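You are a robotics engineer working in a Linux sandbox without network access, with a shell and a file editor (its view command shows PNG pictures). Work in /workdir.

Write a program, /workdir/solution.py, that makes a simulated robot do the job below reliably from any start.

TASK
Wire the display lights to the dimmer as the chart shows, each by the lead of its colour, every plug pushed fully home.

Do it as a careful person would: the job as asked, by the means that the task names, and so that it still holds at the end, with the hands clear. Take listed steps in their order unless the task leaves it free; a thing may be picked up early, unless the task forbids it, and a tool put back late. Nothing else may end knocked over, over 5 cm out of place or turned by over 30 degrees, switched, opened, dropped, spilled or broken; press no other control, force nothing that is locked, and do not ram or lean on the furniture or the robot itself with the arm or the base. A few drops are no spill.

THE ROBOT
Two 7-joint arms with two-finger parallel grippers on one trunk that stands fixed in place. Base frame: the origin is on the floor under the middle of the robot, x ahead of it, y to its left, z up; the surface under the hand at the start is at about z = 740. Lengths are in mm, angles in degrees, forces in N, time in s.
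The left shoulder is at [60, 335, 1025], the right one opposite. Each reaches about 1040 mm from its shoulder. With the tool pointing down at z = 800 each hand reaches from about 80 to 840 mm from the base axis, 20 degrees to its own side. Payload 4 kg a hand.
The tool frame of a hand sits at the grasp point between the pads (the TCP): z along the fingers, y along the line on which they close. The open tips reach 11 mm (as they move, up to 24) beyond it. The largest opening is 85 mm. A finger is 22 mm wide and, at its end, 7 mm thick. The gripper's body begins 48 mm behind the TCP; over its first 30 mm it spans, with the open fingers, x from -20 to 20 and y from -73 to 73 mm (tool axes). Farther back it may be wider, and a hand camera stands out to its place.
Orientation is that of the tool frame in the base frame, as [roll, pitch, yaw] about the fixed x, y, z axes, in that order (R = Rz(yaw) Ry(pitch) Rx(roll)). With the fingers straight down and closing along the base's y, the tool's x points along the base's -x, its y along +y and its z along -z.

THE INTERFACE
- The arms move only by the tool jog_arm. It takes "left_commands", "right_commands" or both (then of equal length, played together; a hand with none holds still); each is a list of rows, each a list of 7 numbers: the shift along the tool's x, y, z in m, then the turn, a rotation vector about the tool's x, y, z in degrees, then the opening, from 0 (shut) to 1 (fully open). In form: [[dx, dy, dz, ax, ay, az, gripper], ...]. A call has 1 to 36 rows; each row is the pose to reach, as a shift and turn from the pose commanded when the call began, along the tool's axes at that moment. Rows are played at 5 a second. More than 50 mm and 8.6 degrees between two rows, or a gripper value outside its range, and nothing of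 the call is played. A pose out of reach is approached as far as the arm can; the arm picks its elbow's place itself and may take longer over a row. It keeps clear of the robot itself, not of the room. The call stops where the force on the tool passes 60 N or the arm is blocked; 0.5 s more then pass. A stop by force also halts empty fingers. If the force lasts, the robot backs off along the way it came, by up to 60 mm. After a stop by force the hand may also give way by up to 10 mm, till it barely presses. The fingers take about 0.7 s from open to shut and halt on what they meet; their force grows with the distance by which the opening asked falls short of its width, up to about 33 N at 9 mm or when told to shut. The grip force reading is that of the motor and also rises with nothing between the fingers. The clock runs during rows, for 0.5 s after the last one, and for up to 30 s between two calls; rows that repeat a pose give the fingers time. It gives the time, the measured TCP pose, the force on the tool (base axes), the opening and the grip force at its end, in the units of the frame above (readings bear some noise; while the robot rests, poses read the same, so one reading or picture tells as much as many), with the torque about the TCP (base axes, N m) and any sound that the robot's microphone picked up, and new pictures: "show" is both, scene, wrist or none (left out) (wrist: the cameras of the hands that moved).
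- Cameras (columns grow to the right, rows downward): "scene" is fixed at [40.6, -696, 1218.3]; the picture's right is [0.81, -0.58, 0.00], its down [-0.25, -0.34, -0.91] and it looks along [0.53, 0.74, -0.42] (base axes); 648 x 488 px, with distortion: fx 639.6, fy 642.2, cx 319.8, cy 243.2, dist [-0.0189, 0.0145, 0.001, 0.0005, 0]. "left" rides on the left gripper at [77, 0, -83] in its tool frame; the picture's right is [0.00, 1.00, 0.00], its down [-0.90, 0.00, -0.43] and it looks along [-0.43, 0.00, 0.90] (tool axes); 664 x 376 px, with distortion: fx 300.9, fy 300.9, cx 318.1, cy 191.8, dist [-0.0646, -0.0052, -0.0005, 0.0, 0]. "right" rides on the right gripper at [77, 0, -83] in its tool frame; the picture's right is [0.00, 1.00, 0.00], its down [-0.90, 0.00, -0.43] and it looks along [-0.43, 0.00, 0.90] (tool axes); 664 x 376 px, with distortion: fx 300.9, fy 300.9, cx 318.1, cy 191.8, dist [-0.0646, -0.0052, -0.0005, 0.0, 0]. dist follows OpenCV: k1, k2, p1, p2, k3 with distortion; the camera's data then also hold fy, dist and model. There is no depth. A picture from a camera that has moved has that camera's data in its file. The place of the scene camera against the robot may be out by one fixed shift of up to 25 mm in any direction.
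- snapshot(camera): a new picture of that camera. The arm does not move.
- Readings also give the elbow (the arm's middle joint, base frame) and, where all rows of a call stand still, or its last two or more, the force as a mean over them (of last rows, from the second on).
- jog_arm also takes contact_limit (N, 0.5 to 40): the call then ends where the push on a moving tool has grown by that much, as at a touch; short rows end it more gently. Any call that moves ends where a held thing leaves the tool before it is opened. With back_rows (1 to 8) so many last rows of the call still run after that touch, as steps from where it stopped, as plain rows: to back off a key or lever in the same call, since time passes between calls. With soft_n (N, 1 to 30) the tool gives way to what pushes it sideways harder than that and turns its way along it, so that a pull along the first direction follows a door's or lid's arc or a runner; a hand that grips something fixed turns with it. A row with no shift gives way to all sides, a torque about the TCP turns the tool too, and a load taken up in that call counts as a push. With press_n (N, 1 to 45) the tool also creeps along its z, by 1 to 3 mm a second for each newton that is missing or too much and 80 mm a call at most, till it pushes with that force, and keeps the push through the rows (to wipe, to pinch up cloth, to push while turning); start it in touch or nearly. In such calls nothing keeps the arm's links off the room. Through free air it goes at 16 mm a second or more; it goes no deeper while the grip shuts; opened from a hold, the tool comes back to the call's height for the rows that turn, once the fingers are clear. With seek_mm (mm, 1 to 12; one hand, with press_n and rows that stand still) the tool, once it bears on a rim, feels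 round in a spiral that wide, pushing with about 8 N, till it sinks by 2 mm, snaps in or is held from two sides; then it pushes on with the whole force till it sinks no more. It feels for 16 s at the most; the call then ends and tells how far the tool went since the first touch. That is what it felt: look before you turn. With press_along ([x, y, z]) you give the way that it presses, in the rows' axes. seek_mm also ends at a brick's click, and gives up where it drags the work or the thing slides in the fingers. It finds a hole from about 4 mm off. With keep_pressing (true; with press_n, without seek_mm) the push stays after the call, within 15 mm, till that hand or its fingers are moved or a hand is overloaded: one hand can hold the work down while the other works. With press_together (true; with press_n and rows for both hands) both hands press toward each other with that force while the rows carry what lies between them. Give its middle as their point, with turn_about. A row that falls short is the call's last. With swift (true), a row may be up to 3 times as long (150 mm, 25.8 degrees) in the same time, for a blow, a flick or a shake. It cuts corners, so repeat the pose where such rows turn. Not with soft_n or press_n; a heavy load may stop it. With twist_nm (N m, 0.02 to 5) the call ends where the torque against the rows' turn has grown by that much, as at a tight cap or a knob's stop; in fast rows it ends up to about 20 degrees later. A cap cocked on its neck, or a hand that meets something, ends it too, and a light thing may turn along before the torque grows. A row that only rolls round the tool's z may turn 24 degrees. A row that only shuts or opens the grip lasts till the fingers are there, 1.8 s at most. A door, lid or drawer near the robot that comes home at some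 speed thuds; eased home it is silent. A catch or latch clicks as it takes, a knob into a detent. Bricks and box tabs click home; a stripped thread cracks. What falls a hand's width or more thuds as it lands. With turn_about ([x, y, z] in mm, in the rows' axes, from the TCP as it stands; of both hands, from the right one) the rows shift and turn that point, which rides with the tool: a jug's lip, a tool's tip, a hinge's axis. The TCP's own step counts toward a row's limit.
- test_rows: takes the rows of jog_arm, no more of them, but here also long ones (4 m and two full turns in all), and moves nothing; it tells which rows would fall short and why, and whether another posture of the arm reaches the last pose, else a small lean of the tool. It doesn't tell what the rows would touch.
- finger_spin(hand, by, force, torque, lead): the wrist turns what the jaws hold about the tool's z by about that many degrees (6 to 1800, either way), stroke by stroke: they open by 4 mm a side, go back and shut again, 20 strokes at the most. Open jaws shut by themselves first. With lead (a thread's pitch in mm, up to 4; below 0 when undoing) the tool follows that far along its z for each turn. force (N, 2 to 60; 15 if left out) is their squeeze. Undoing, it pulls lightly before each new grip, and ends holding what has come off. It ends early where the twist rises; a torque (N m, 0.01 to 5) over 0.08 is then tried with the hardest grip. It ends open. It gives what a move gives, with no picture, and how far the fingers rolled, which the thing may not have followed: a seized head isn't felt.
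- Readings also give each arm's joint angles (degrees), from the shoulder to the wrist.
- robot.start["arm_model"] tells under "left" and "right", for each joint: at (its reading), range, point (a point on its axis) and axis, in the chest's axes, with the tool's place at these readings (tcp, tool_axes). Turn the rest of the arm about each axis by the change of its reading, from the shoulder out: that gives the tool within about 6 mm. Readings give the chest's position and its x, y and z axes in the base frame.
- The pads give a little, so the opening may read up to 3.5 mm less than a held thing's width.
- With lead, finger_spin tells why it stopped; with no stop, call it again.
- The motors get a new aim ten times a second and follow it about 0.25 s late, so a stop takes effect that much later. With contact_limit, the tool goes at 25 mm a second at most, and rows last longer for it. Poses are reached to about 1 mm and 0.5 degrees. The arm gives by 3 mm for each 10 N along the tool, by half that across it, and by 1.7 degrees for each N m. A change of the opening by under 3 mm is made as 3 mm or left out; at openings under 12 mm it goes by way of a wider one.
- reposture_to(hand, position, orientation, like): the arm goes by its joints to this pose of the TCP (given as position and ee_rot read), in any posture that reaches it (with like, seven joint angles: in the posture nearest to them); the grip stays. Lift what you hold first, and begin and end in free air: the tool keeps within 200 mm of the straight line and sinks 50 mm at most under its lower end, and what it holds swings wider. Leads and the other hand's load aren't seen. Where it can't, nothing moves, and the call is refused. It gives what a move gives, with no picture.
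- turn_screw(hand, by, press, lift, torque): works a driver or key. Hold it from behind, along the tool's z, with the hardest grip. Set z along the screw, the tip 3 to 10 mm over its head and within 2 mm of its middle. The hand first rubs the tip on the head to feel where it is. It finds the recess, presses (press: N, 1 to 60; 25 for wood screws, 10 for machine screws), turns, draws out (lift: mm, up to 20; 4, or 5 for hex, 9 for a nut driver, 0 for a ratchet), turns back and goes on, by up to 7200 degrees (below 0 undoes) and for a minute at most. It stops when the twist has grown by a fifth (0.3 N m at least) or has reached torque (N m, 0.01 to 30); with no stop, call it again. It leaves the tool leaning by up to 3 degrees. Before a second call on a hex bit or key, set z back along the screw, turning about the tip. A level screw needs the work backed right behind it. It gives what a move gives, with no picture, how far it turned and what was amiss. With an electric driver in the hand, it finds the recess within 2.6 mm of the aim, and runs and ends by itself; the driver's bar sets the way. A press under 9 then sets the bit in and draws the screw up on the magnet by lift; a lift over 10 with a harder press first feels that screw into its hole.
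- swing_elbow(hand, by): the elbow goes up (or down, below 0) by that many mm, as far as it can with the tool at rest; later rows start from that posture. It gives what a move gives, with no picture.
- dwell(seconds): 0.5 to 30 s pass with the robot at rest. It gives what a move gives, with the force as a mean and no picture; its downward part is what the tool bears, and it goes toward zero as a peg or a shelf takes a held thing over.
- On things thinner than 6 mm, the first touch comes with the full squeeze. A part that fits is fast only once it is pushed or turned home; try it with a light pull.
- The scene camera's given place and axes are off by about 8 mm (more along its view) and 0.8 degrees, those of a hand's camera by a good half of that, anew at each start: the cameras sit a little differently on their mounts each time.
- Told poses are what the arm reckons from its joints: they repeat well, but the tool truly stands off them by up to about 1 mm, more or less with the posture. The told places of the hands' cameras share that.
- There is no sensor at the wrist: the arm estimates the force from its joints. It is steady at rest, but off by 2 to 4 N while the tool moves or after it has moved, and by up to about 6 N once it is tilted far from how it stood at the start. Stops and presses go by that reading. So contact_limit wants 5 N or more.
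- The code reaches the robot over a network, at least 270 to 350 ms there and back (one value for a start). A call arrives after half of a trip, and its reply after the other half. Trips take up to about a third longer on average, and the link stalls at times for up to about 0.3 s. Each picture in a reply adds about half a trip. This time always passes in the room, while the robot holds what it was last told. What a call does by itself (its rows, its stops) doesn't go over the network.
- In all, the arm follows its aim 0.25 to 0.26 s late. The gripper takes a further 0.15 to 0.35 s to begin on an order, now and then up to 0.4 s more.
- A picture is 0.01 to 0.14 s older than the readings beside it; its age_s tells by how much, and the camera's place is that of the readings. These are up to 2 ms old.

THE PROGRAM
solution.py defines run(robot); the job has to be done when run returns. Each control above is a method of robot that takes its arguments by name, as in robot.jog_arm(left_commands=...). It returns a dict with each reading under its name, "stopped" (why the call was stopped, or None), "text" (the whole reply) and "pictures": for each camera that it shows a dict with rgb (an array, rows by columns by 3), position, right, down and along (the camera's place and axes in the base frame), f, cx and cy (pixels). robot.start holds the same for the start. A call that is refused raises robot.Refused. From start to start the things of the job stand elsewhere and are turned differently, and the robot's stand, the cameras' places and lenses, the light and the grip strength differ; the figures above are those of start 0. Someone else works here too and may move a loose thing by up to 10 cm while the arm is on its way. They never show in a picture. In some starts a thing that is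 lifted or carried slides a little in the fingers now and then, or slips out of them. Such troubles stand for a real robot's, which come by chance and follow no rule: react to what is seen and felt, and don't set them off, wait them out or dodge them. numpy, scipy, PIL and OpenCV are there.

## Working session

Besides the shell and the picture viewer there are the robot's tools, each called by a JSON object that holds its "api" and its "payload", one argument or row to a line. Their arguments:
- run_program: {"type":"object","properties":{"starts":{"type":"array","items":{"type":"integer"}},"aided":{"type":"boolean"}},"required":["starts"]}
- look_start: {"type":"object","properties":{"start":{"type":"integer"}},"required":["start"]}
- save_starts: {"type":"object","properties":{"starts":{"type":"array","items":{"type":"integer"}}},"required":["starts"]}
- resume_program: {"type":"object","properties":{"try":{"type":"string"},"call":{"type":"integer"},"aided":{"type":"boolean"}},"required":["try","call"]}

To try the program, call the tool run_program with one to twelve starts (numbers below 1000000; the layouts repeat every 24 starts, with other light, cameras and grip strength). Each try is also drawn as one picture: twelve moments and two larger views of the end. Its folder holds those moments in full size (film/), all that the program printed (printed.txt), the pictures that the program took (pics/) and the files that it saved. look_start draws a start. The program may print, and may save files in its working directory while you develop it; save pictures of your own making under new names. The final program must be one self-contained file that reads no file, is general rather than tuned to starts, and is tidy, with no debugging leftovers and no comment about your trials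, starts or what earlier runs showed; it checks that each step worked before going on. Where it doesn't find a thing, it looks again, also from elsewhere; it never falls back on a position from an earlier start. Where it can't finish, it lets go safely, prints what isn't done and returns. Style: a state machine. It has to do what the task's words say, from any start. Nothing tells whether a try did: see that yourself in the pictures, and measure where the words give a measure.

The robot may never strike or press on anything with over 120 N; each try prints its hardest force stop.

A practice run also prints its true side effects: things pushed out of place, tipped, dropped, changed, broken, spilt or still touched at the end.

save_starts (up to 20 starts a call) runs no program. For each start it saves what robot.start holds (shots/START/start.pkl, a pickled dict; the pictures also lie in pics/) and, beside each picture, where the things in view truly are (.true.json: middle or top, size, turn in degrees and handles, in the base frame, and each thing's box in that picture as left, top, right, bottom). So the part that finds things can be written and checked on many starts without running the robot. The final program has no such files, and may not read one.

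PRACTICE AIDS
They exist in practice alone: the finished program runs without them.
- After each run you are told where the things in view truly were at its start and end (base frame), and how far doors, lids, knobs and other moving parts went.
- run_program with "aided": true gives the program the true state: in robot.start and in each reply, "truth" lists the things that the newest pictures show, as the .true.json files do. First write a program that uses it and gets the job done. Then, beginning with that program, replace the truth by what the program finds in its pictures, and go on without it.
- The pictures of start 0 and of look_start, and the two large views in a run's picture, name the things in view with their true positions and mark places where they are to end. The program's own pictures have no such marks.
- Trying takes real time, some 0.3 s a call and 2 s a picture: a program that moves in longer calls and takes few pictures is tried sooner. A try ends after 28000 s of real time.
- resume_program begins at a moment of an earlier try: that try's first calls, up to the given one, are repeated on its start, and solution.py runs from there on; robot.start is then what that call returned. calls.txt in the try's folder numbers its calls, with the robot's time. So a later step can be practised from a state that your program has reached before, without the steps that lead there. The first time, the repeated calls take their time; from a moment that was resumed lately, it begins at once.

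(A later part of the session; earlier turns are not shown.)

{"api": "run_program", "payload": {
  "starts": [362,363,364,365,366,369,375,378,379,380,381,382]
}}

```text
start 362: the program ran to its end; ended at 846 s after 248 calls; force stops 0; side effects: none; picture: runs/042_start362/film.png
truly, at the start (base frame, mm): red lead middle [299.0, 303.0, 742.0]; red plug middle [324.0, 161.0, 746.0], turned -159.0 degrees; red plug middle [373.0, 179.0, 746.0], turned -159.0 degrees; blue lead middle [456.0, -70.0, 743.0]; blue plug middle [416.0, 69.0, 746.0], turned 6.0 degrees; blue plug middle [468.0, 74.0, 746.0], turned 6.0 degrees; yellow lead middle [526.0, 367.0, 743.0]; yellow plug middle [479.0, 231.0, 746.0], turned 171.0 degrees; yellow plug middle [530.0, 223.0, 746.0], turned 171.0 degrees; black lead middle [420.0, -226.0, 743.0]; black plug middle [348.0, -100.0, 746.0], turned 19.0 degrees; black plug middle [397.0, -83.0, 746.0], turned 19.0 degrees; wiring chart middle [790.0, 167.0, 873.0], turned -87.0 degrees
truly, at the end (base frame, mm): red lead middle [422.0, -4.0, 759.0]; red plug middle [546.0, -130.0, 770.0], turned -91.0 degrees; red plug middle [546.0, 109.0, 770.0], turned -88.0 degrees; blue lead middle [448.0, 187.0, 762.0]; blue plug middle [546.0, 370.0, 770.0], turned -90.0 degrees; blue plug middle [546.0, 70.0, 770.0], turned -90.0 degrees; yellow lead middle [476.0, -66.0, 768.0]; yellow plug middle [546.0, 29.0, 770.0], turned -89.0 degrees; yellow plug middle [545.0, -269.0, 770.0], turned -94.0 degrees; black lead middle [460.0, 127.0, 762.0]; black plug middle [546.0, -10.0, 770.0], turned -91.0 degrees; black plug middle [546.0, 230.0, 770.0], turned -90.0 degrees

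start 363: the program ran to its end; ended at 929 s after 259 calls; force stops 0; side effects: none; picture: runs/042_start363/film.png
truly, at the start (base frame, mm): red lead middle [608.0, 409.0, 743.0]; red plug middle [552.0, 275.0, 746.0], turned 167.0 degrees; red plug middle [603.0, 264.0, 746.0], turned 167.0 degrees; blue lead middle [641.0, -24.0, 743.0]; blue plug middle [560.0, 89.0, 746.0], turned 34.0 degrees; blue plug middle [603.0, 119.0, 746.0], turned 34.0 degrees; yellow lead middle [663.0, 322.0, 743.0]; yellow plug middle [614.0, 187.0, 746.0], turned 169.0 degrees; yellow plug middle [665.0, 177.0, 746.0], turned 169.0 degrees; black lead middle [423.0, -77.0, 738.0]; black plug middle [490.0, 51.0, 746.0], turned -38.0 degrees; black plug middle [531.0, 19.0, 746.0], turned -38.0 degrees
truly, at the end (base frame, mm): red lead middle [602.0, 67.0, 757.0]; red plug middle [696.0, 159.0, 770.0], turned -89.0 degrees; red plug middle [696.0, -80.0, 770.0], turned -91.0 degrees; blue lead middle [603.0, 230.0, 754.0]; blue plug middle [696.0, 119.0, 770.0], turned -88.0 degrees; blue plug middle [696.0, 420.0, 770.0], turned -90.0 degrees; yellow lead middle [595.0, -33.0, 753.0]; yellow plug middle [696.0, -220.0, 770.0], turned -91.0 degrees; yellow plug middle [696.0, 80.0, 769.0], turned -90.0 degrees; black lead middle [575.0, 182.0, 751.0]; black plug middle [696.0, 280.0, 770.0], turned -90.0 degrees; black plug middle [696.0, 40.0, 770.0], turned -91.0 degrees

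start 364: the program ran to its end; ended at 924 s after 277 calls; force stops 0; side effects: none; picture: runs/042_start364/film.png
truly, at the start (base frame, mm): red lead middle [413.0, 56.0, 743.0]; red plug middle [449.0, -84.0, 746.0], turned -155.0 degrees; red plug middle [496.0, -62.0, 746.0], turned -155.0 degrees; blue lead middle [610.0, -187.0, 743.0]; blue plug middle [573.0, -48.0, 746.0], turned 5.0 degrees; blue plug middle [625.0, -44.0, 746.0], turned 5.0 degrees; yellow lead middle [546.0, 162.0, 743.0]; yellow plug middle [573.0, 20.0, 746.0], turned -159.0 degrees; yellow plug middle [622.0, 39.0, 746.0], turned -159.0 degrees; black lead middle [457.0, -292.0, 743.0]; black plug middle [418.0, -153.0, 746.0], turned 5.0 degrees; black plug middle [470.0, -148.0, 746.0], turned 5.0 degrees
truly, at the end (base frame, mm): red lead middle [528.0, -74.0, 753.0]; red plug middle [646.0, -230.0, 770.0], turned -90.0 degrees; red plug middle [646.0, 10.0, 770.0], turned -90.0 degrees; blue lead middle [529.0, 111.0, 752.0]; blue plug middle [646.0, 269.0, 770.0], turned -90.0 degrees; blue plug middle [646.0, -30.0, 770.0], turned -93.0 degrees; yellow lead middle [555.0, -219.0, 756.0]; yellow plug middle [646.0, -71.0, 770.0], turned -89.0 degrees; yellow plug middle [646.0, -370.0, 769.0], turned -91.0 degrees; black lead middle [519.0, -6.0, 755.0]; black plug middle [646.0, 129.0, 770.0], turned -89.0 degrees; black plug middle [645.0, -110.0, 770.0], turned -91.0 degrees

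start 365: the program ran to its end; ended at 716 s after 196 calls; force stops 0; side effects: none; picture: runs/042_start365/film.png
truly, at the start (base frame, mm): red lead middle [378.0, 291.0, 743.0]; red plug middle [365.0, 146.0, 746.0], turned -175.0 degrees; red plug middle [417.0, 151.0, 746.0], turned -175.0 degrees; blue lead middle [491.0, -174.0, 743.0]; blue plug middle [464.0, -31.0, 746.0], turned 1.0 degrees; blue plug middle [516.0, -33.0, 746.0], turned 1.0 degrees; yellow lead middle [523.0, 201.0, 743.0]; yellow plug middle [443.0, 81.0, 746.0], turned 157.0 degrees; yellow plug middle [491.0, 60.0, 746.0], turned 157.0 degrees; black lead middle [532.0, -259.0, 743.0]; black plug middle [501.0, -117.0, 746.0], turned 0.0 degrees; black plug middle [553.0, -117.0, 746.0], turned 2.0 degrees
truly, at the end (base frame, mm): red lead middle [469.0, -4.0, 750.0]; red plug middle [596.0, -130.0, 770.0], turned -91.0 degrees; red plug middle [596.0, 110.0, 770.0], turned -90.0 degrees; blue lead middle [487.0, 200.0, 751.0]; blue plug middle [596.0, 369.0, 770.0], turned -89.0 degrees; blue plug middle [596.0, 70.0, 770.0], turned -90.0 degrees; yellow lead middle [506.0, -72.0, 754.0]; yellow plug middle [596.0, -270.0, 770.0], turned -90.0 degrees; yellow plug middle [596.0, 30.0, 770.0], turned -91.0 degrees; black lead middle [500.0, 95.0, 758.0]; black plug middle [596.0, 229.0, 770.0], turned 91.0 degrees; black plug middle [596.0, -10.0, 770.0], turned -91.0 degrees

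start 366: the program ran to its end; ended at 700 s after 183 calls; force stops 0; side effects: none; picture: runs/042_start366/film.png
truly, at the start (base frame, mm): red lead middle [601.0, 351.0, 743.0]; red plug middle [604.0, 206.0, 746.0], turned -168.0 degrees; red plug middle [655.0, 216.0, 746.0], turned -168.0 degrees; blue lead middle [658.0, -236.0, 743.0]; blue plug middle [595.0, -111.0, 746.0], turned 20.0 degrees; blue plug middle [643.0, -88.0, 746.0], turned 15.0 degrees; yellow lead middle [661.0, 235.0, 743.0]; yellow plug middle [614.0, 102.0, 746.0], turned 166.0 degrees; yellow plug middle [664.0, 90.0, 746.0], turned 166.0 degrees; black lead middle [590.0, -275.0, 743.0]; black plug middle [497.0, -163.0, 746.0], turned 31.0 degrees; black plug middle [543.0, -138.0, 746.0], turned 29.0 degrees
truly, at the end (base frame, mm): red lead middle [590.0, 1.0, 760.0]; red plug middle [696.0, -130.0, 770.0], turned -90.0 degrees; red plug middle [696.0, 110.0, 770.0], turned -90.0 degrees; blue lead middle [593.0, 188.0, 751.0]; blue plug middle [696.0, 370.0, 770.0], turned -89.0 degrees; blue plug middle [696.0, 70.0, 770.0], turned -89.0 degrees; yellow lead middle [588.0, -86.0, 755.0]; yellow plug middle [696.0, -270.0, 770.0], turned -91.0 degrees; yellow plug middle [696.0, 30.0, 770.0], turned -90.0 degrees; black lead middle [573.0, 82.0, 753.0]; black plug middle [696.0, 230.0, 770.0], turned -90.0 degrees; black plug middle [696.0, -10.0, 770.0], turned -90.0 degrees

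start 369: the program ran to its end; ended at 882 s after 263 calls; force stops 0; side effects: none; picture: runs/042_start369/film.png
truly, at the start (base frame, mm): red lead middle [440.0, 154.0, 742.0]; red plug middle [479.0, 15.0, 746.0], turned -154.0 degrees; red plug middle [526.0, 38.0, 746.0], turned -154.0 degrees; blue lead middle [649.0, -160.0, 743.0]; blue plug middle [573.0, -43.0, 746.0], turned 32.0 degrees; blue plug middle [617.0, -16.0, 746.0], turned 32.0 degrees; yellow lead middle [606.0, 245.0, 743.0]; yellow plug middle [565.0, 106.0, 746.0], turned 174.0 degrees; yellow plug middle [616.0, 100.0, 746.0], turned 174.0 degrees; black lead middle [519.0, -211.0, 743.0]; black plug middle [458.0, -80.0, 746.0], turned 15.0 degrees; black plug middle [508.0, -66.0, 746.0], turned 15.0 degrees
truly, at the end (base frame, mm): red lead middle [586.0, -124.0, 762.0]; red plug middle [696.0, 9.0, 770.0], turned -89.0 degrees; red plug middle [696.0, -230.0, 770.0], turned -92.0 degrees; blue lead middle [580.0, 112.0, 751.0]; blue plug middle [696.0, 269.0, 770.0], turned -89.0 degrees; blue plug middle [696.0, -30.0, 770.0], turned -90.0 degrees; yellow lead middle [605.0, -175.0, 759.0]; yellow plug middle [696.0, -370.0, 770.0], turned -91.0 degrees; yellow plug middle [696.0, -70.0, 770.0], turned -91.0 degrees; black lead middle [567.0, 7.0, 752.0]; black plug middle [696.0, 129.0, 770.0], turned -89.0 degrees; black plug middle [696.0, -110.0, 770.0], turned -91.0 degrees

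start 375: the program ran to its end; ended at 871 s after 254 calls; force stops 0; side effects: none; picture: runs/042_start375/film.png
truly, at the start (base frame, mm): red lead middle [522.0, 352.0, 743.0]; red plug middle [499.0, 209.0, 746.0], turned -179.0 degrees; red plug middle [551.0, 210.0, 746.0], turned -179.0 degrees; blue lead middle [489.0, -66.0, 744.0]; blue plug middle [414.0, 55.0, 746.0], turned 22.0 degrees; blue plug middle [462.0, 75.0, 746.0], turned 22.0 degrees; yellow lead middle [587.0, 212.0, 773.0]; yellow plug middle [520.0, 97.0, 746.0], turned 161.0 degrees; yellow plug middle [569.0, 80.0, 746.0], turned 161.0 degrees; black lead middle [499.0, -193.0, 743.0]; black plug middle [456.0, -54.0, 746.0], turned 7.0 degrees; black plug middle [508.0, -48.0, 746.0], turned 7.0 degrees
truly, at the end (base frame, mm): red lead middle [524.0, -31.0, 772.0]; red plug middle [596.0, -130.0, 770.0], turned 64.0 degrees; red plug middle [596.0, 109.0, 770.0], turned -87.0 degrees; blue lead middle [508.0, 173.0, 750.0]; blue plug middle [596.0, 370.0, 770.0], turned -90.0 degrees; blue plug middle [596.0, 70.0, 770.0], turned -90.0 degrees; yellow lead middle [533.0, -99.0, 770.0]; yellow plug middle [596.0, -270.0, 770.0], turned 90.0 degrees; yellow plug middle [596.0, 30.0, 770.0], turned -90.0 degrees; black lead middle [469.0, 113.0, 750.0]; black plug middle [596.0, 230.0, 770.0], turned -90.0 degrees; black plug middle [596.0, -10.0, 770.0], turned -91.0 degrees

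start 378: the program ran to its end; ended at 948 s after 270 calls; force stops 0; side effects: none; picture: runs/042_start378/film.png
truly, at the start (base frame, mm): red lead middle [565.0, 230.0, 744.0]; red plug middle [488.0, 118.0, 748.0], turned 167.0 degrees; red plug middle [547.0, 75.0, 746.0], turned 163.0 degrees; blue lead middle [650.0, -311.0, 743.0]; blue plug middle [618.0, -173.0, 746.0], turned 7.0 degrees; blue plug middle [666.0, -166.0, 746.0], turned 3.0 degrees; yellow lead middle [521.0, 148.0, 743.0]; yellow plug middle [551.0, 7.0, 746.0], turned -159.0 degrees; yellow plug middle [599.0, 28.0, 746.0], turned -163.0 degrees; black lead middle [619.0, -200.0, 743.0]; black plug middle [574.0, -63.0, 746.0], turned 7.0 degrees; black plug middle [625.0, -55.0, 746.0], turned 7.0 degrees
truly, at the end (base frame, mm): red lead middle [568.0, -45.0, 750.0]; red plug middle [696.0, -180.0, 769.0], turned -90.0 degrees; red plug middle [696.0, 60.0, 770.0], turned -90.0 degrees; blue lead middle [587.0, 162.0, 757.0]; blue plug middle [696.0, 320.0, 770.0], turned 91.0 degrees; blue plug middle [696.0, 20.0, 770.0], turned -90.0 degrees; yellow lead middle [577.0, -166.0, 752.0]; yellow plug middle [696.0, -320.0, 770.0], turned -90.0 degrees; yellow plug middle [696.0, -20.0, 770.0], turned -89.0 degrees; black lead middle [580.0, 71.0, 756.0]; black plug middle [696.0, 179.0, 770.0], turned -89.0 degrees; black plug middle [696.0, -60.0, 770.0], turned -91.0 degrees

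start 379: the program ran to its end; ended at 858 s after 265 calls; force stops 0; side effects: none; picture: runs/042_start379/film.png
truly, at the start (base frame, mm): red lead middle [409.0, 227.0, 743.0]; red plug middle [466.0, 96.0, 746.0], turned -144.0 degrees; red plug middle [494.0, 112.0, 746.0], turned -161.0 degrees; blue lead middle [622.0, -271.0, 743.0]; blue plug middle [571.0, -143.0, 746.0], turned 23.0 degrees; blue plug middle [619.0, -123.0, 746.0], turned 23.0 degrees; yellow lead middle [456.0, 69.0, 743.0]; yellow plug middle [474.0, -70.0, 746.0], turned -157.0 degrees; yellow plug middle [527.0, -61.0, 746.0], turned -163.0 degrees; black lead middle [382.0, -316.0, 741.0]; black plug middle [419.0, -176.0, 746.0], turned -25.0 degrees; black plug middle [466.0, -198.0, 746.0], turned -25.0 degrees
truly, at the end (base frame, mm): red lead middle [523.0, -135.0, 753.0]; red plug middle [646.0, -280.0, 770.0], turned -90.0 degrees; red plug middle [646.0, -40.0, 770.0], turned -90.0 degrees; blue lead middle [530.0, 69.0, 750.0]; blue plug middle [646.0, 219.0, 770.0], turned -90.0 degrees; blue plug middle [646.0, -80.0, 770.0], turned -90.0 degrees; yellow lead middle [533.0, -275.0, 755.0]; yellow plug middle [646.0, -420.0, 770.0], turned -91.0 degrees; yellow plug middle [646.0, -121.0, 770.0], turned -87.0 degrees; black lead middle [524.0, -72.0, 755.0]; black plug middle [645.0, 79.0, 770.0], turned -88.0 degrees; black plug middle [646.0, -160.0, 770.0], turned -91.0 degrees

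start 380: the program ran to its end; ended at 1007 s after 320 calls; force stops 0; side effects: none; picture: runs/042_start380/film.png
truly, at the start (base frame, mm): red lead middle [353.0, 14.0, 742.0]; red plug middle [400.0, -123.0, 746.0], turned -151.0 degrees; red plug middle [445.0, -98.0, 746.0], turned -151.0 degrees; blue lead middle [524.0, -351.0, 743.0]; blue plug middle [524.0, -205.0, 746.0], turned -2.0 degrees; blue plug middle [573.0, -217.0, 746.0], turned -9.0 degrees; yellow lead middle [507.0, 83.0, 743.0]; yellow plug middle [491.0, -61.0, 746.0], turned -176.0 degrees; yellow plug middle [542.0, -57.0, 746.0], turned -176.0 degrees; black lead middle [478.0, -407.0, 743.0]; black plug middle [393.0, -287.0, 746.0], turned 26.0 degrees; black plug middle [440.0, -271.0, 746.0], turned 23.0 degrees; wiring chart middle [866.0, -24.0, 873.0], turned -86.0 degrees
truly, at the end (base frame, mm): red lead middle [469.0, -146.0, 749.0]; red plug middle [596.0, -280.0, 770.0], turned -91.0 degrees; red plug middle [596.0, -40.0, 770.0], turned -90.0 degrees; blue lead middle [479.0, 55.0, 758.0]; blue plug middle [596.0, 220.0, 770.0], turned -90.0 degrees; blue plug middle [596.0, -80.0, 770.0], turned -90.0 degrees; yellow lead middle [516.0, -215.0, 761.0]; yellow plug middle [596.0, -120.0, 770.0], turned -91.0 degrees; yellow plug middle [595.0, -420.0, 769.0], turned -91.0 degrees; black lead middle [503.0, -47.0, 772.0]; black plug middle [596.0, 79.0, 770.0], turned -88.0 degrees; black plug middle [596.0, -160.0, 770.0], turned -92.0 degrees

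start 381: the program ran to its end; ended at 1230 s after 371 calls; force stops 0; side effects: none; picture: runs/042_start381/film.png
truly, at the start (base frame, mm): red lead middle [563.0, 134.0, 743.0]; red plug middle [465.0, 28.0, 746.0], turned 148.0 degrees; red plug middle [509.0, 0.0, 746.0], turned 148.0 degrees; blue lead middle [579.0, -211.0, 743.0]; blue plug middle [564.0, -64.0, 746.0], turned -17.0 degrees; blue plug middle [613.0, -79.0, 746.0], turned -17.0 degrees; yellow lead middle [723.0, 96.0, 779.0]; yellow plug middle [632.0, 13.0, 746.0], turned 147.0 degrees; yellow plug middle [676.0, -15.0, 746.0], turned 147.0 degrees; black lead middle [433.0, -372.0, 740.0]; black plug middle [499.0, -243.0, 746.0], turned -37.0 degrees; black plug middle [540.0, -274.0, 746.0], turned -37.0 degrees
truly, at the end (base frame, mm): red lead middle [584.0, -116.0, 752.0]; red plug middle [696.0, -280.0, 770.0], turned -90.0 degrees; red plug middle [696.0, -40.0, 770.0], turned -90.0 degrees; blue lead middle [604.0, 30.0, 768.0]; blue plug middle [696.0, -80.0, 769.0], turned -90.0 degrees; blue plug middle [695.0, 218.0, 770.0], turned -86.0 degrees; yellow lead middle [637.0, -236.0, 755.0]; yellow plug middle [696.0, -420.0, 770.0], turned -91.0 degrees; yellow plug middle [696.0, -120.0, 769.0], turned -90.0 degrees; black lead middle [569.0, -53.0, 752.0]; black plug middle [696.0, 80.0, 770.0], turned -89.0 degrees; black plug middle [696.0, -160.0, 770.0], turned -90.0 degrees

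start 382: the program ran to its end; ended at 1242 s after 389 calls; force stops 0; side effects: none; picture: runs/042_start382/film.png
truly, at the start (base frame, mm): red lead middle [453.0, 277.0, 743.0]; red plug middle [412.0, 138.0, 746.0], turned 174.0 degrees; red plug middle [464.0, 133.0, 746.0], turned 174.0 degrees; blue lead middle [499.0, -287.0, 743.0]; blue plug middle [526.0, -145.0, 746.0], turned -21.0 degrees; blue plug middle [574.0, -163.0, 746.0], turned -21.0 degrees; yellow lead middle [576.0, 184.0, 743.0]; yellow plug middle [536.0, 61.0, 746.0], turned 150.0 degrees; yellow plug middle [581.0, 36.0, 746.0], turned 150.0 degrees; black lead middle [375.0, -166.0, 743.0]; black plug middle [366.0, -22.0, 746.0], turned -7.0 degrees; black plug middle [418.0, -28.0, 746.0], turned -7.0 degrees
truly, at the end (base frame, mm): red lead middle [474.0, -115.0, 749.0]; red plug middle [596.0, -230.0, 770.0], turned -90.0 degrees; red plug middle [596.0, 10.0, 769.0], turned -90.0 degrees; blue lead middle [506.0, 78.0, 751.0]; blue plug middle [596.0, 269.0, 770.0], turned -89.0 degrees; blue plug middle [596.0, -31.0, 770.0], turned -88.0 degrees; yellow lead middle [520.0, -190.0, 754.0]; yellow plug middle [596.0, -370.0, 770.0], turned -90.0 degrees; yellow plug middle [596.0, -70.0, 770.0], turned -91.0 degrees; black lead middle [467.0, 2.0, 754.0]; black plug middle [596.0, 130.0, 770.0], turned -90.0 degrees; black plug middle [596.0, -110.0, 770.0], turned -90.0 degrees
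```

```bash
cd /workdir; cmp solution.py old/solution_042.py
```

```text
(no output)
```

{"api": "run_program", "payload": {
  "starts": [360,361,367,368,370,371,372,373,374,376,377,383]
}}

```text
start 360: the program ran to its end; ended at 586 s after 174 calls; force stops 0; side effects: none; picture: runs/043_start360/film.png
truly, at the start (base frame, mm): red lead middle [337.0, 130.0, 743.0]; red plug middle [349.0, -14.0, 746.0], turned -165.0 degrees; red plug middle [399.0, 0.0, 746.0], turned -165.0 degrees; blue lead middle [486.0, -126.0, 743.0]; blue plug middle [441.0, 6.0, 746.0], turned 18.0 degrees; blue plug middle [491.0, 21.0, 746.0], turned 18.0 degrees; yellow lead middle [456.0, 229.0, 743.0]; yellow plug middle [441.0, 85.0, 746.0], turned -176.0 degrees; yellow plug middle [493.0, 89.0, 746.0], turned -176.0 degrees; black lead middle [342.0, -224.0, 743.0]; black plug middle [305.0, -84.0, 746.0], turned 4.0 degrees; black plug middle [357.0, -80.0, 746.0], turned 4.0 degrees; wiring chart middle [826.0, 101.0, 873.0], turned -82.0 degrees
truly, at the end (base frame, mm): red lead middle [419.0, -43.0, 753.0]; red plug middle [546.0, -180.0, 770.0], turned -91.0 degrees; red plug middle [546.0, 60.0, 770.0], turned -90.0 degrees; blue lead middle [429.0, 162.0, 751.0]; blue plug middle [546.0, 319.0, 770.0], turned -89.0 degrees; blue plug middle [546.0, 20.0, 770.0], turned -90.0 degrees; yellow lead middle [454.0, -126.0, 757.0]; yellow plug middle [546.0, -320.0, 770.0], turned -90.0 degrees; yellow plug middle [546.0, -20.0, 770.0], turned -91.0 degrees; black lead middle [418.0, 54.0, 752.0]; black plug middle [546.0, 180.0, 770.0], turned -90.0 degrees; black plug middle [546.0, -60.0, 770.0], turned -90.0 degrees

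start 361: the program ran to its end; ended at 782 s after 206 calls; force stops 0; side effects: none; picture: runs/043_start361/film.png
truly, at the start (base frame, mm): red lead middle [438.0, 207.0, 743.0]; red plug middle [456.0, 63.0, 746.0], turned -163.0 degrees; red plug middle [506.0, 79.0, 746.0], turned -163.0 degrees; blue lead middle [546.0, -288.0, 743.0]; blue plug middle [549.0, -142.0, 746.0], turned -14.0 degrees; blue plug middle [599.0, -155.0, 746.0], turned -14.0 degrees; yellow lead middle [528.0, 190.0, 743.0]; yellow plug middle [572.0, 52.0, 746.0], turned -152.0 degrees; yellow plug middle [618.0, 76.0, 746.0], turned -152.0 degrees; black lead middle [458.0, -371.0, 743.0]; black plug middle [455.0, -224.0, 746.0], turned -8.0 degrees; black plug middle [504.0, -237.0, 746.0], turned -17.0 degrees
truly, at the end (base frame, mm): red lead middle [523.0, -40.0, 752.0]; red plug middle [646.0, -180.0, 770.0], turned -91.0 degrees; red plug middle [646.0, 60.0, 770.0], turned -90.0 degrees; blue lead middle [564.0, 115.0, 752.0]; blue plug middle [646.0, 319.0, 770.0], turned -89.0 degrees; blue plug middle [646.0, 20.0, 770.0], turned -89.0 degrees; yellow lead middle [568.0, -128.0, 758.0]; yellow plug middle [645.0, -319.0, 770.0], turned -93.0 degrees; yellow plug middle [646.0, -21.0, 770.0], turned -89.0 degrees; black lead middle [526.0, 27.0, 751.0]; black plug middle [646.0, 180.0, 770.0], turned -90.0 degrees; black plug middle [646.0, -60.0, 770.0], turned -89.0 degrees

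start 367: the program ran to its end; ended at 978 s after 285 calls; force stops 0; side effects: none; picture: runs/043_start367/film.png
truly, at the start (base frame, mm): red lead middle [434.0, 156.0, 740.0]; red plug middle [497.0, 26.0, 746.0], turned -144.0 degrees; red plug middle [539.0, 56.0, 746.0], turned -144.0 degrees; blue lead middle [555.0, -249.0, 743.0]; blue plug middle [598.0, -112.0, 746.0], turned -28.0 degrees; blue plug middle [644.0, -136.0, 746.0], turned -28.0 degrees; yellow lead middle [628.0, 266.0, 743.0]; yellow plug middle [597.0, 124.0, 746.0], turned 178.0 degrees; yellow plug middle [649.0, 123.0, 746.0], turned 178.0 degrees; black lead middle [629.0, -171.0, 744.0]; black plug middle [570.0, -43.0, 746.0], turned 15.0 degrees; black plug middle [620.0, -29.0, 746.0], turned 15.0 degrees
truly, at the end (base frame, mm): red lead middle [583.0, -27.0, 776.0]; red plug middle [696.0, -179.0, 770.0], turned -92.0 degrees; red plug middle [695.0, 60.0, 770.0], turned -91.0 degrees; blue lead middle [579.0, 160.0, 761.0]; blue plug middle [696.0, 20.0, 770.0], turned -91.0 degrees; blue plug middle [695.0, 319.0, 771.0], turned -85.0 degrees; yellow lead middle [583.0, -182.0, 749.0]; yellow plug middle [696.0, -320.0, 770.0], turned -90.0 degrees; yellow plug middle [696.0, -20.0, 769.0], turned -90.0 degrees; black lead middle [582.0, 89.0, 758.0]; black plug middle [696.0, 180.0, 770.0], turned -91.0 degrees; black plug middle [696.0, -59.0, 770.0], turned -92.0 degrees

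start 368: the program ran to its end; ended at 1077 s after 346 calls; force stops 0; side effects: none; picture: runs/043_start368/film.png
truly, at the start (base frame, mm): red lead middle [377.0, 200.0, 743.0]; red plug middle [311.0, 71.0, 746.0], turned 163.0 degrees; red plug middle [361.0, 56.0, 746.0], turned 163.0 degrees; blue lead middle [469.0, -63.0, 746.0]; blue plug middle [443.0, 82.0, 746.0], turned -13.0 degrees; blue plug middle [494.0, 71.0, 746.0], turned -13.0 degrees; yellow lead middle [504.0, 289.0, 743.0]; yellow plug middle [460.0, 151.0, 746.0], turned 173.0 degrees; yellow plug middle [512.0, 144.0, 746.0], turned 173.0 degrees; black lead middle [482.0, -133.0, 743.0]; black plug middle [393.0, -19.0, 746.0], turned 28.0 degrees; black plug middle [439.0, 5.0, 746.0], turned 28.0 degrees
truly, at the end (base frame, mm): red lead middle [431.0, 23.0, 750.0]; red plug middle [546.0, -130.0, 770.0], turned -91.0 degrees; red plug middle [546.0, 110.0, 770.0], turned -90.0 degrees; blue lead middle [443.0, 191.0, 756.0]; blue plug middle [546.0, 370.0, 770.0], turned -90.0 degrees; blue plug middle [546.0, 69.0, 770.0], turned -89.0 degrees; yellow lead middle [440.0, -89.0, 751.0]; yellow plug middle [546.0, -270.0, 770.0], turned -90.0 degrees; yellow plug middle [545.0, 30.0, 770.0], turned -91.0 degrees; black lead middle [441.0, 105.0, 754.0]; black plug middle [546.0, -10.0, 770.0], turned -90.0 degrees; black plug middle [546.0, 229.0, 770.0], turned -88.0 degrees

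start 370: the program ran to its end; ended at 587 s after 163 calls; force stops 0; side effects: none; picture: runs/043_start370/film.png
truly, at the start (base frame, mm): red lead middle [501.0, 102.0, 743.0]; red plug middle [415.0, -14.0, 746.0], turned 155.0 degrees; red plug middle [462.0, -37.0, 746.0], turned 154.0 degrees; blue lead middle [500.0, -395.0, 743.0]; blue plug middle [485.0, -251.0, 746.0], turned -4.0 degrees; blue plug middle [537.0, -255.0, 746.0], turned -4.0 degrees; yellow lead middle [465.0, 150.0, 744.0]; yellow plug middle [524.0, 17.0, 746.0], turned -148.0 degrees; yellow plug middle [565.0, 47.0, 746.0], turned -143.0 degrees; black lead middle [383.0, -334.0, 743.0]; black plug middle [351.0, -193.0, 746.0], turned 3.0 degrees; black plug middle [403.0, -191.0, 746.0], turned 3.0 degrees
truly, at the end (base frame, mm): red lead middle [468.0, -148.0, 752.0]; red plug middle [596.0, -280.0, 770.0], turned -91.0 degrees; red plug middle [596.0, -40.0, 770.0], turned -90.0 degrees; blue lead middle [499.0, 32.0, 751.0]; blue plug middle [596.0, 219.0, 770.0], turned -89.0 degrees; blue plug middle [596.0, -81.0, 770.0], turned -89.0 degrees; yellow lead middle [491.0, -247.0, 757.0]; yellow plug middle [596.0, -120.0, 770.0], turned -91.0 degrees; yellow plug middle [596.0, -420.0, 770.0], turned -91.0 degrees; black lead middle [469.0, -55.0, 751.0]; black plug middle [596.0, 80.0, 770.0], turned -90.0 degrees; black plug middle [596.0, -160.0, 770.0], turned -90.0 degrees

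start 371: the program ran to its end; ended at 818 s after 245 calls; force stops 0; side effects: none; picture: runs/043_start371/film.png
truly, at the start (base frame, mm): red lead middle [463.0, 202.0, 743.0]; red plug middle [482.0, 59.0, 746.0], turned -162.0 degrees; red plug middle [532.0, 75.0, 746.0], turned -162.0 degrees; blue lead middle [509.0, -162.0, 743.0]; blue plug middle [511.0, -18.0, 746.0], turned -17.0 degrees; blue plug middle [562.0, -29.0, 746.0], turned -15.0 degrees; yellow lead middle [612.0, 173.0, 743.0]; yellow plug middle [582.0, 31.0, 746.0], turned 179.0 degrees; yellow plug middle [634.0, 30.0, 746.0], turned 179.0 degrees; black lead middle [398.0, -259.0, 742.0]; black plug middle [447.0, -119.0, 746.0], turned -30.0 degrees; black plug middle [518.0, -173.0, 747.0], turned -47.0 degrees
truly, at the end (base frame, mm): red lead middle [519.0, -52.0, 750.0]; red plug middle [646.0, -180.0, 770.0], turned -91.0 degrees; red plug middle [646.0, 59.0, 769.0], turned -89.0 degrees; blue lead middle [569.0, 128.0, 752.0]; blue plug middle [646.0, 320.0, 770.0], turned -90.0 degrees; blue plug middle [646.0, 19.0, 770.0], turned -89.0 degrees; yellow lead middle [552.0, -151.0, 756.0]; yellow plug middle [646.0, -20.0, 770.0], turned -91.0 degrees; yellow plug middle [646.0, -320.0, 770.0], turned -92.0 degrees; black lead middle [550.0, 0.0, 753.0]; black plug middle [646.0, 180.0, 770.0], turned -90.0 degrees; black plug middle [646.0, -61.0, 770.0], turned -89.0 degrees

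start 372: the program ran to its end; ended at 917 s after 263 calls; force stops 0; side effects: none; picture: runs/043_start372/film.png
truly, at the start (base frame, mm): red lead middle [508.0, 245.0, 743.0]; red plug middle [477.0, 131.0, 746.0], turned 141.0 degrees; red plug middle [518.0, 99.0, 746.0], turned 141.0 degrees; blue lead middle [483.0, -206.0, 744.0]; blue plug middle [537.0, -76.0, 746.0], turned -35.0 degrees; blue plug middle [585.0, -99.0, 746.0], turned -32.0 degrees; yellow lead middle [612.0, 343.0, 743.0]; yellow plug middle [537.0, 231.0, 746.0], turned 140.0 degrees; yellow plug middle [577.0, 198.0, 746.0], turned 140.0 degrees; black lead middle [406.0, -199.0, 743.0]; black plug middle [421.0, -55.0, 746.0], turned -14.0 degrees; black plug middle [470.0, -70.0, 746.0], turned -22.0 degrees
truly, at the end (base frame, mm): red lead middle [550.0, 4.0, 768.0]; red plug middle [646.0, -130.0, 770.0], turned 90.0 degrees; red plug middle [646.0, 110.0, 770.0], turned -91.0 degrees; blue lead middle [566.0, 170.0, 766.0]; blue plug middle [645.0, 368.0, 770.0], turned -86.0 degrees; blue plug middle [646.0, 70.0, 770.0], turned -90.0 degrees; yellow lead middle [564.0, -80.0, 765.0]; yellow plug middle [646.0, -270.0, 770.0], turned -90.0 degrees; yellow plug middle [646.0, 30.0, 770.0], turned -90.0 degrees; black lead middle [517.0, 104.0, 761.0]; black plug middle [646.0, 229.0, 770.0], turned -89.0 degrees; black plug middle [646.0, -10.0, 770.0], turned -90.0 degrees

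start 373: the program ran to its end; ended at 697 s after 198 calls; force stops 0; side effects: none; picture: runs/043_start373/film.png
truly, at the start (base frame, mm): red lead middle [496.0, 321.0, 743.0]; red plug middle [404.0, 199.0, 746.0], turned 153.0 degrees; red plug middle [458.0, 190.0, 746.0], turned 153.0 degrees; blue lead middle [608.0, -236.0, 743.0]; blue plug middle [574.0, -101.0, 746.0], turned 13.0 degrees; blue plug middle [624.0, -89.0, 746.0], turned 13.0 degrees; yellow lead middle [490.0, 248.0, 744.0]; yellow plug middle [533.0, 110.0, 746.0], turned -152.0 degrees; yellow plug middle [579.0, 134.0, 746.0], turned -153.0 degrees; black lead middle [425.0, -203.0, 743.0]; black plug middle [430.0, -59.0, 746.0], turned -12.0 degrees; black plug middle [480.0, -70.0, 746.0], turned -12.0 degrees
truly, at the end (base frame, mm): red lead middle [562.0, -40.0, 757.0]; red plug middle [646.0, -130.0, 770.0], turned -60.0 degrees; red plug middle [646.0, 109.0, 770.0], turned -89.0 degrees; blue lead middle [547.0, 219.0, 761.0]; blue plug middle [646.0, 70.0, 770.0], turned -91.0 degrees; blue plug middle [646.0, 370.0, 770.0], turned -89.0 degrees; yellow lead middle [554.0, -81.0, 749.0]; yellow plug middle [646.0, -270.0, 770.0], turned -91.0 degrees; yellow plug middle [646.0, 30.0, 770.0], turned -90.0 degrees; black lead middle [549.0, 50.0, 758.0]; black plug middle [646.0, 229.0, 770.0], turned -88.0 degrees; black plug middle [646.0, -10.0, 770.0], turned -89.0 degrees

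start 374: the program ran to its end; ended at 682 s after 191 calls; force stops 0; side effects: none; picture: runs/043_start374/film.png
truly, at the start (base frame, mm): red lead middle [507.0, 126.0, 743.0]; red plug middle [508.0, -18.0, 746.0], turned -169.0 degrees; red plug middle [559.0, -9.0, 746.0], turned -169.0 degrees; blue lead middle [586.0, -217.0, 743.0]; blue plug middle [525.0, -85.0, 746.0], turned 12.0 degrees; blue plug middle [575.0, -75.0, 746.0], turned 12.0 degrees; yellow lead middle [585.0, 200.0, 743.0]; yellow plug middle [567.0, 57.0, 746.0], turned -177.0 degrees; yellow plug middle [619.0, 60.0, 746.0], turned -177.0 degrees; black lead middle [499.0, -404.0, 743.0]; black plug middle [503.0, -259.0, 746.0], turned -12.0 degrees; black plug middle [554.0, -270.0, 746.0], turned -12.0 degrees
truly, at the end (base frame, mm): red lead middle [571.0, -120.0, 752.0]; red plug middle [696.0, -230.0, 770.0], turned -90.0 degrees; red plug middle [696.0, 9.0, 770.0], turned -89.0 degrees; blue lead middle [596.0, 84.0, 750.0]; blue plug middle [696.0, 270.0, 770.0], turned -90.0 degrees; blue plug middle [696.0, -31.0, 770.0], turned -87.0 degrees; yellow lead middle [587.0, -193.0, 752.0]; yellow plug middle [696.0, -370.0, 770.0], turned -91.0 degrees; yellow plug middle [696.0, -70.0, 770.0], turned -90.0 degrees; black lead middle [569.0, 0.0, 749.0]; black plug middle [696.0, 130.0, 770.0], turned -90.0 degrees; black plug middle [696.0, -110.0, 770.0], turned -90.0 degrees

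start 376: the program ran to its end; ended at 986 s after 277 calls; force stops 0; side effects: none; picture: runs/043_start376/film.png
truly, at the start (base frame, mm): red lead middle [462.0, 161.0, 743.0]; red plug middle [422.0, 16.0, 746.0], turned 173.0 degrees; red plug middle [472.0, 23.0, 746.0], turned 177.0 degrees; blue lead middle [563.0, -247.0, 743.0]; blue plug middle [480.0, -129.0, 746.0], turned 24.0 degrees; blue plug middle [528.0, -107.0, 746.0], turned 24.0 degrees; yellow lead middle [530.0, 132.0, 743.0]; yellow plug middle [535.0, -12.0, 746.0], turned -169.0 degrees; yellow plug middle [586.0, -2.0, 746.0], turned -168.0 degrees; black lead middle [421.0, -399.0, 743.0]; black plug middle [444.0, -256.0, 746.0], turned -20.0 degrees; black plug middle [493.0, -273.0, 746.0], turned -20.0 degrees
truly, at the end (base frame, mm): red lead middle [538.0, -150.0, 759.0]; red plug middle [646.0, -280.0, 770.0], turned -91.0 degrees; red plug middle [646.0, -41.0, 770.0], turned -89.0 degrees; blue lead middle [550.0, 29.0, 753.0]; blue plug middle [646.0, 219.0, 770.0], turned -90.0 degrees; blue plug middle [646.0, -81.0, 770.0], turned -89.0 degrees; yellow lead middle [563.0, -244.0, 762.0]; yellow plug middle [646.0, -420.0, 770.0], turned 89.0 degrees; yellow plug middle [646.0, -120.0, 770.0], turned -90.0 degrees; black lead middle [521.0, -33.0, 751.0]; black plug middle [646.0, 80.0, 770.0], turned -90.0 degrees; black plug middle [646.0, -160.0, 770.0], turned -90.0 degrees

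start 377: the program ran to its end; ended at 705 s after 202 calls; force stops 0; side effects: none; picture: runs/043_start377/film.png
truly, at the start (base frame, mm): red lead middle [452.0, 90.0, 743.0]; red plug middle [440.0, -55.0, 746.0], turned -174.0 degrees; red plug middle [492.0, -49.0, 746.0], turned -174.0 degrees; blue lead middle [550.0, -200.0, 743.0]; blue plug middle [539.0, -56.0, 746.0], turned -6.0 degrees; blue plug middle [591.0, -61.0, 746.0], turned -6.0 degrees; yellow lead middle [605.0, 238.0, 743.0]; yellow plug middle [569.0, 97.0, 746.0], turned 176.0 degrees; yellow plug middle [621.0, 94.0, 746.0], turned 176.0 degrees; black lead middle [405.0, -349.0, 742.0]; black plug middle [450.0, -211.0, 746.0], turned -28.0 degrees; black plug middle [496.0, -236.0, 746.0], turned -28.0 degrees
truly, at the end (base frame, mm): red lead middle [525.0, -126.0, 753.0]; red plug middle [646.0, -230.0, 770.0], turned -90.0 degrees; red plug middle [646.0, 10.0, 770.0], turned -89.0 degrees; blue lead middle [528.0, 116.0, 750.0]; blue plug middle [646.0, 270.0, 769.0], turned -90.0 degrees; blue plug middle [646.0, -30.0, 770.0], turned -91.0 degrees; yellow lead middle [538.0, -203.0, 756.0]; yellow plug middle [646.0, -70.0, 770.0], turned -90.0 degrees; yellow plug middle [646.0, -370.0, 770.0], turned -90.0 degrees; black lead middle [518.0, 3.0, 750.0]; black plug middle [646.0, 130.0, 770.0], turned -90.0 degrees; black plug middle [646.0, -110.0, 770.0], turned -90.0 degrees

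start 383: the program ran to its end; ended at 671 s after 196 calls; force stops 0; side effects: none; picture: runs/043_start383/film.png
truly, at the start (base frame, mm): red lead middle [494.0, 230.0, 743.0]; red plug middle [429.0, 101.0, 746.0], turned 164.0 degrees; red plug middle [478.0, 86.0, 746.0], turned 164.0 degrees; blue lead middle [548.0, -206.0, 743.0]; blue plug middle [554.0, -62.0, 746.0], turned -8.0 degrees; blue plug middle [604.0, -74.0, 746.0], turned -13.0 degrees; yellow lead middle [604.0, 238.0, 743.0]; yellow plug middle [543.0, 112.0, 746.0], turned 159.0 degrees; yellow plug middle [592.0, 93.0, 746.0], turned 159.0 degrees; black lead middle [552.0, -124.0, 743.0]; black plug middle [554.0, 13.0, 746.0], turned -17.0 degrees; black plug middle [607.0, 18.0, 746.0], turned -11.0 degrees
truly, at the end (base frame, mm): red lead middle [560.0, 57.0, 757.0]; red plug middle [646.0, -130.0, 770.0], turned -90.0 degrees; red plug middle [646.0, 110.0, 770.0], turned -90.0 degrees; blue lead middle [555.0, 201.0, 756.0]; blue plug middle [646.0, 369.0, 770.0], turned -87.0 degrees; blue plug middle [646.0, 70.0, 770.0], turned -90.0 degrees; yellow lead middle [525.0, -116.0, 749.0]; yellow plug middle [646.0, -270.0, 770.0], turned -90.0 degrees; yellow plug middle [646.0, 30.0, 770.0], turned -89.0 degrees; black lead middle [519.0, 102.0, 750.0]; black plug middle [646.0, 230.0, 770.0], turned -90.0 degrees; black plug middle [646.0, -10.0, 770.0], turned -91.0 degrees
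```

```bash
cd /workdir && cmp solution.py old/solution_042.py && echo same && wc -l solution.py && python -c "import ast;ast.parse(open('solution.py').read());print('ok')" && grep -n -i -E "open\(|pickle|imwrite|np\.save|truth|debug|\.true" solution.py; ls runs | tail -30; ls runs/043_start373 runs/043_start373/film 2>/dev/null | head -40
```

```text
same
1907 solution.py
ok
041_start261
041_start262
041_start266
041_start267
041_start269
041_start270
042_start362
042_start363
042_start364
042_start365
042_start366
042_start369
042_start375
042_start378
042_start379
042_start380
042_start381
042_start382
043_start360
043_start361
043_start367
043_start368
043_start370
043_start371
043_start372
043_start373
043_start374
043_start376
043_start377
043_start383
runs/043_start373:
calls.txt
film
film.png
pics
printed.txt
solution.py

runs/043_start373/film:
00_0s.png
01_45s.png
02_71s.png
03_102s.png
04_130s.png
05_164s.png
06_209s.png
07_265s.png
08_357s.png
09_446s.png
10_571s.png
11_697s.png
```

View /workdir/runs/043_start373/film.png

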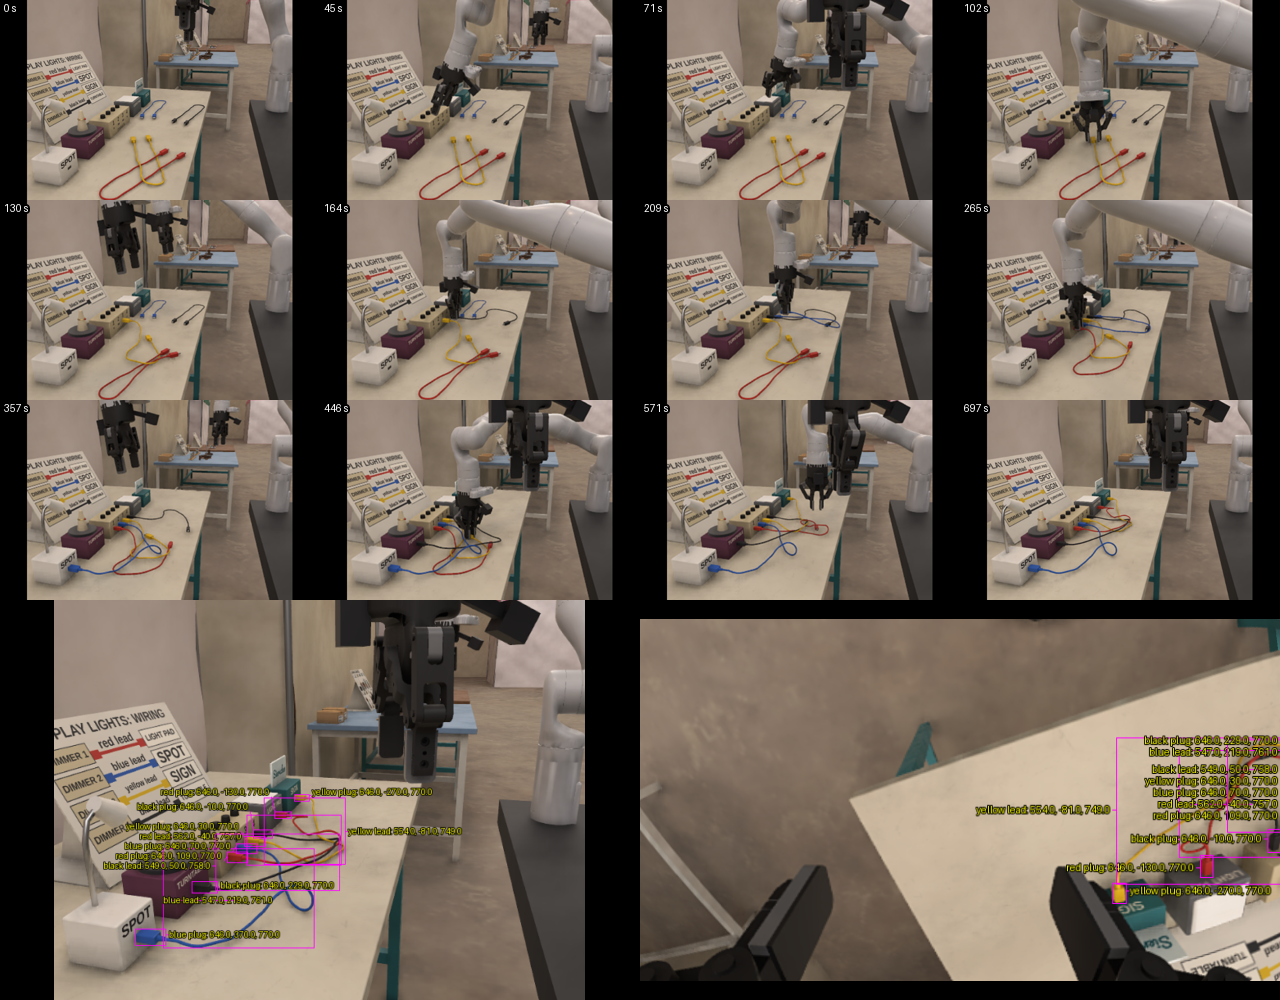

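View /workdir/runs/042_start375/film.png

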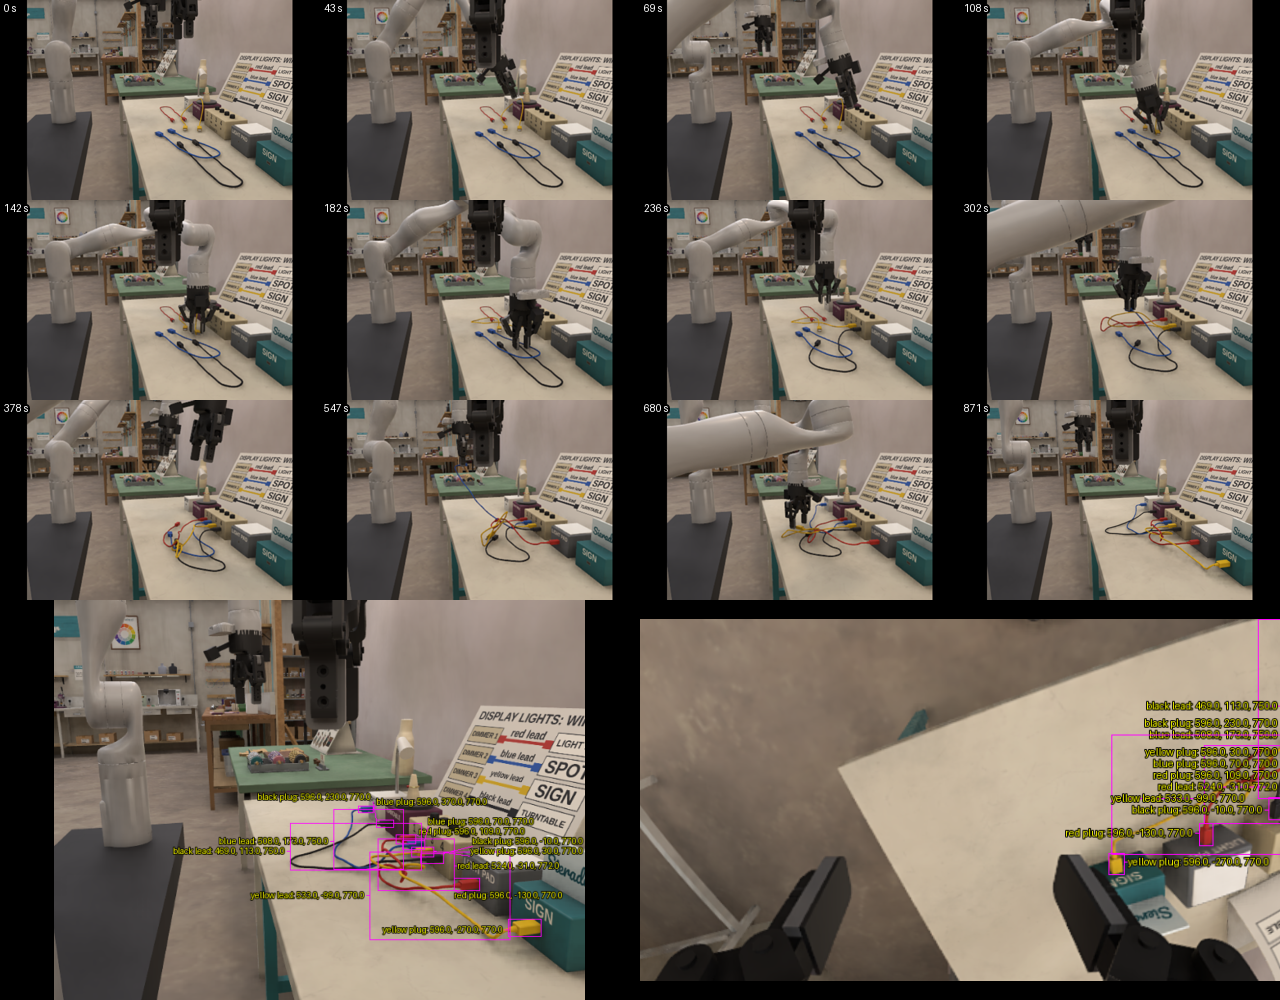

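```bash
cd /workdir && for d in runs/042_* runs/043_*; do printf "%s same=%s printed=%s last=%s\n" $d $(cmp -s $d/solution.py solution.py && echo y || echo n) $(wc -c < $d/printed.txt) "$(ls $d/pics | tail -1)"; done; ls runs/043_start373/pics | tail -14
```

```text
runs/042_start362 same=y printed=0 last=292_right.png
runs/042_start363 same=y printed=0 last=304_right.png
runs/042_start364 same=y printed=0 last=321_right.png
runs/042_start365 same=y printed=0 last=237_right.png
runs/042_start366 same=y printed=0 last=222_right.png
runs/042_start369 same=y printed=0 last=308_right.png
runs/042_start375 same=y printed=0 last=297_right.png
runs/042_start378 same=y printed=0 last=316_right.png
runs/042_start379 same=y printed=0 last=309_right.png
runs/042_start380 same=y printed=0 last=367_right.png
runs/042_start381 same=y printed=0 last=422_right.png
runs/042_start382 same=y printed=0 last=442_right.png
runs/043_start360 same=y printed=0 last=212_right.png
runs/043_start361 same=y printed=0 last=245_right.png
runs/043_start367 same=y printed=0 last=332_right.png
runs/043_start368 same=y printed=0 last=396_right.png
runs/043_start370 same=y printed=0 last=199_right.png
runs/043_start371 same=y printed=0 last=288_right.png
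runs/043_start372 same=y printed=0 last=309_right.png
runs/043_start373 same=y printed=0 last=238_right.png
runs/043_start374 same=y printed=0 last=230_right.png
runs/043_start376 same=y printed=0 last=323_right.png
runs/043_start377 same=y printed=0 last=243_right.png
runs/043_start383 same=y printed=0 last=236_right.png
229_left.json
229_left.png
231_left.json
231_left.png
232_left.json
232_left.png
235_right.json
235_right.png
236_right.json
236_right.png
237_right.json
237_right.png
238_right.json
238_right.png
```

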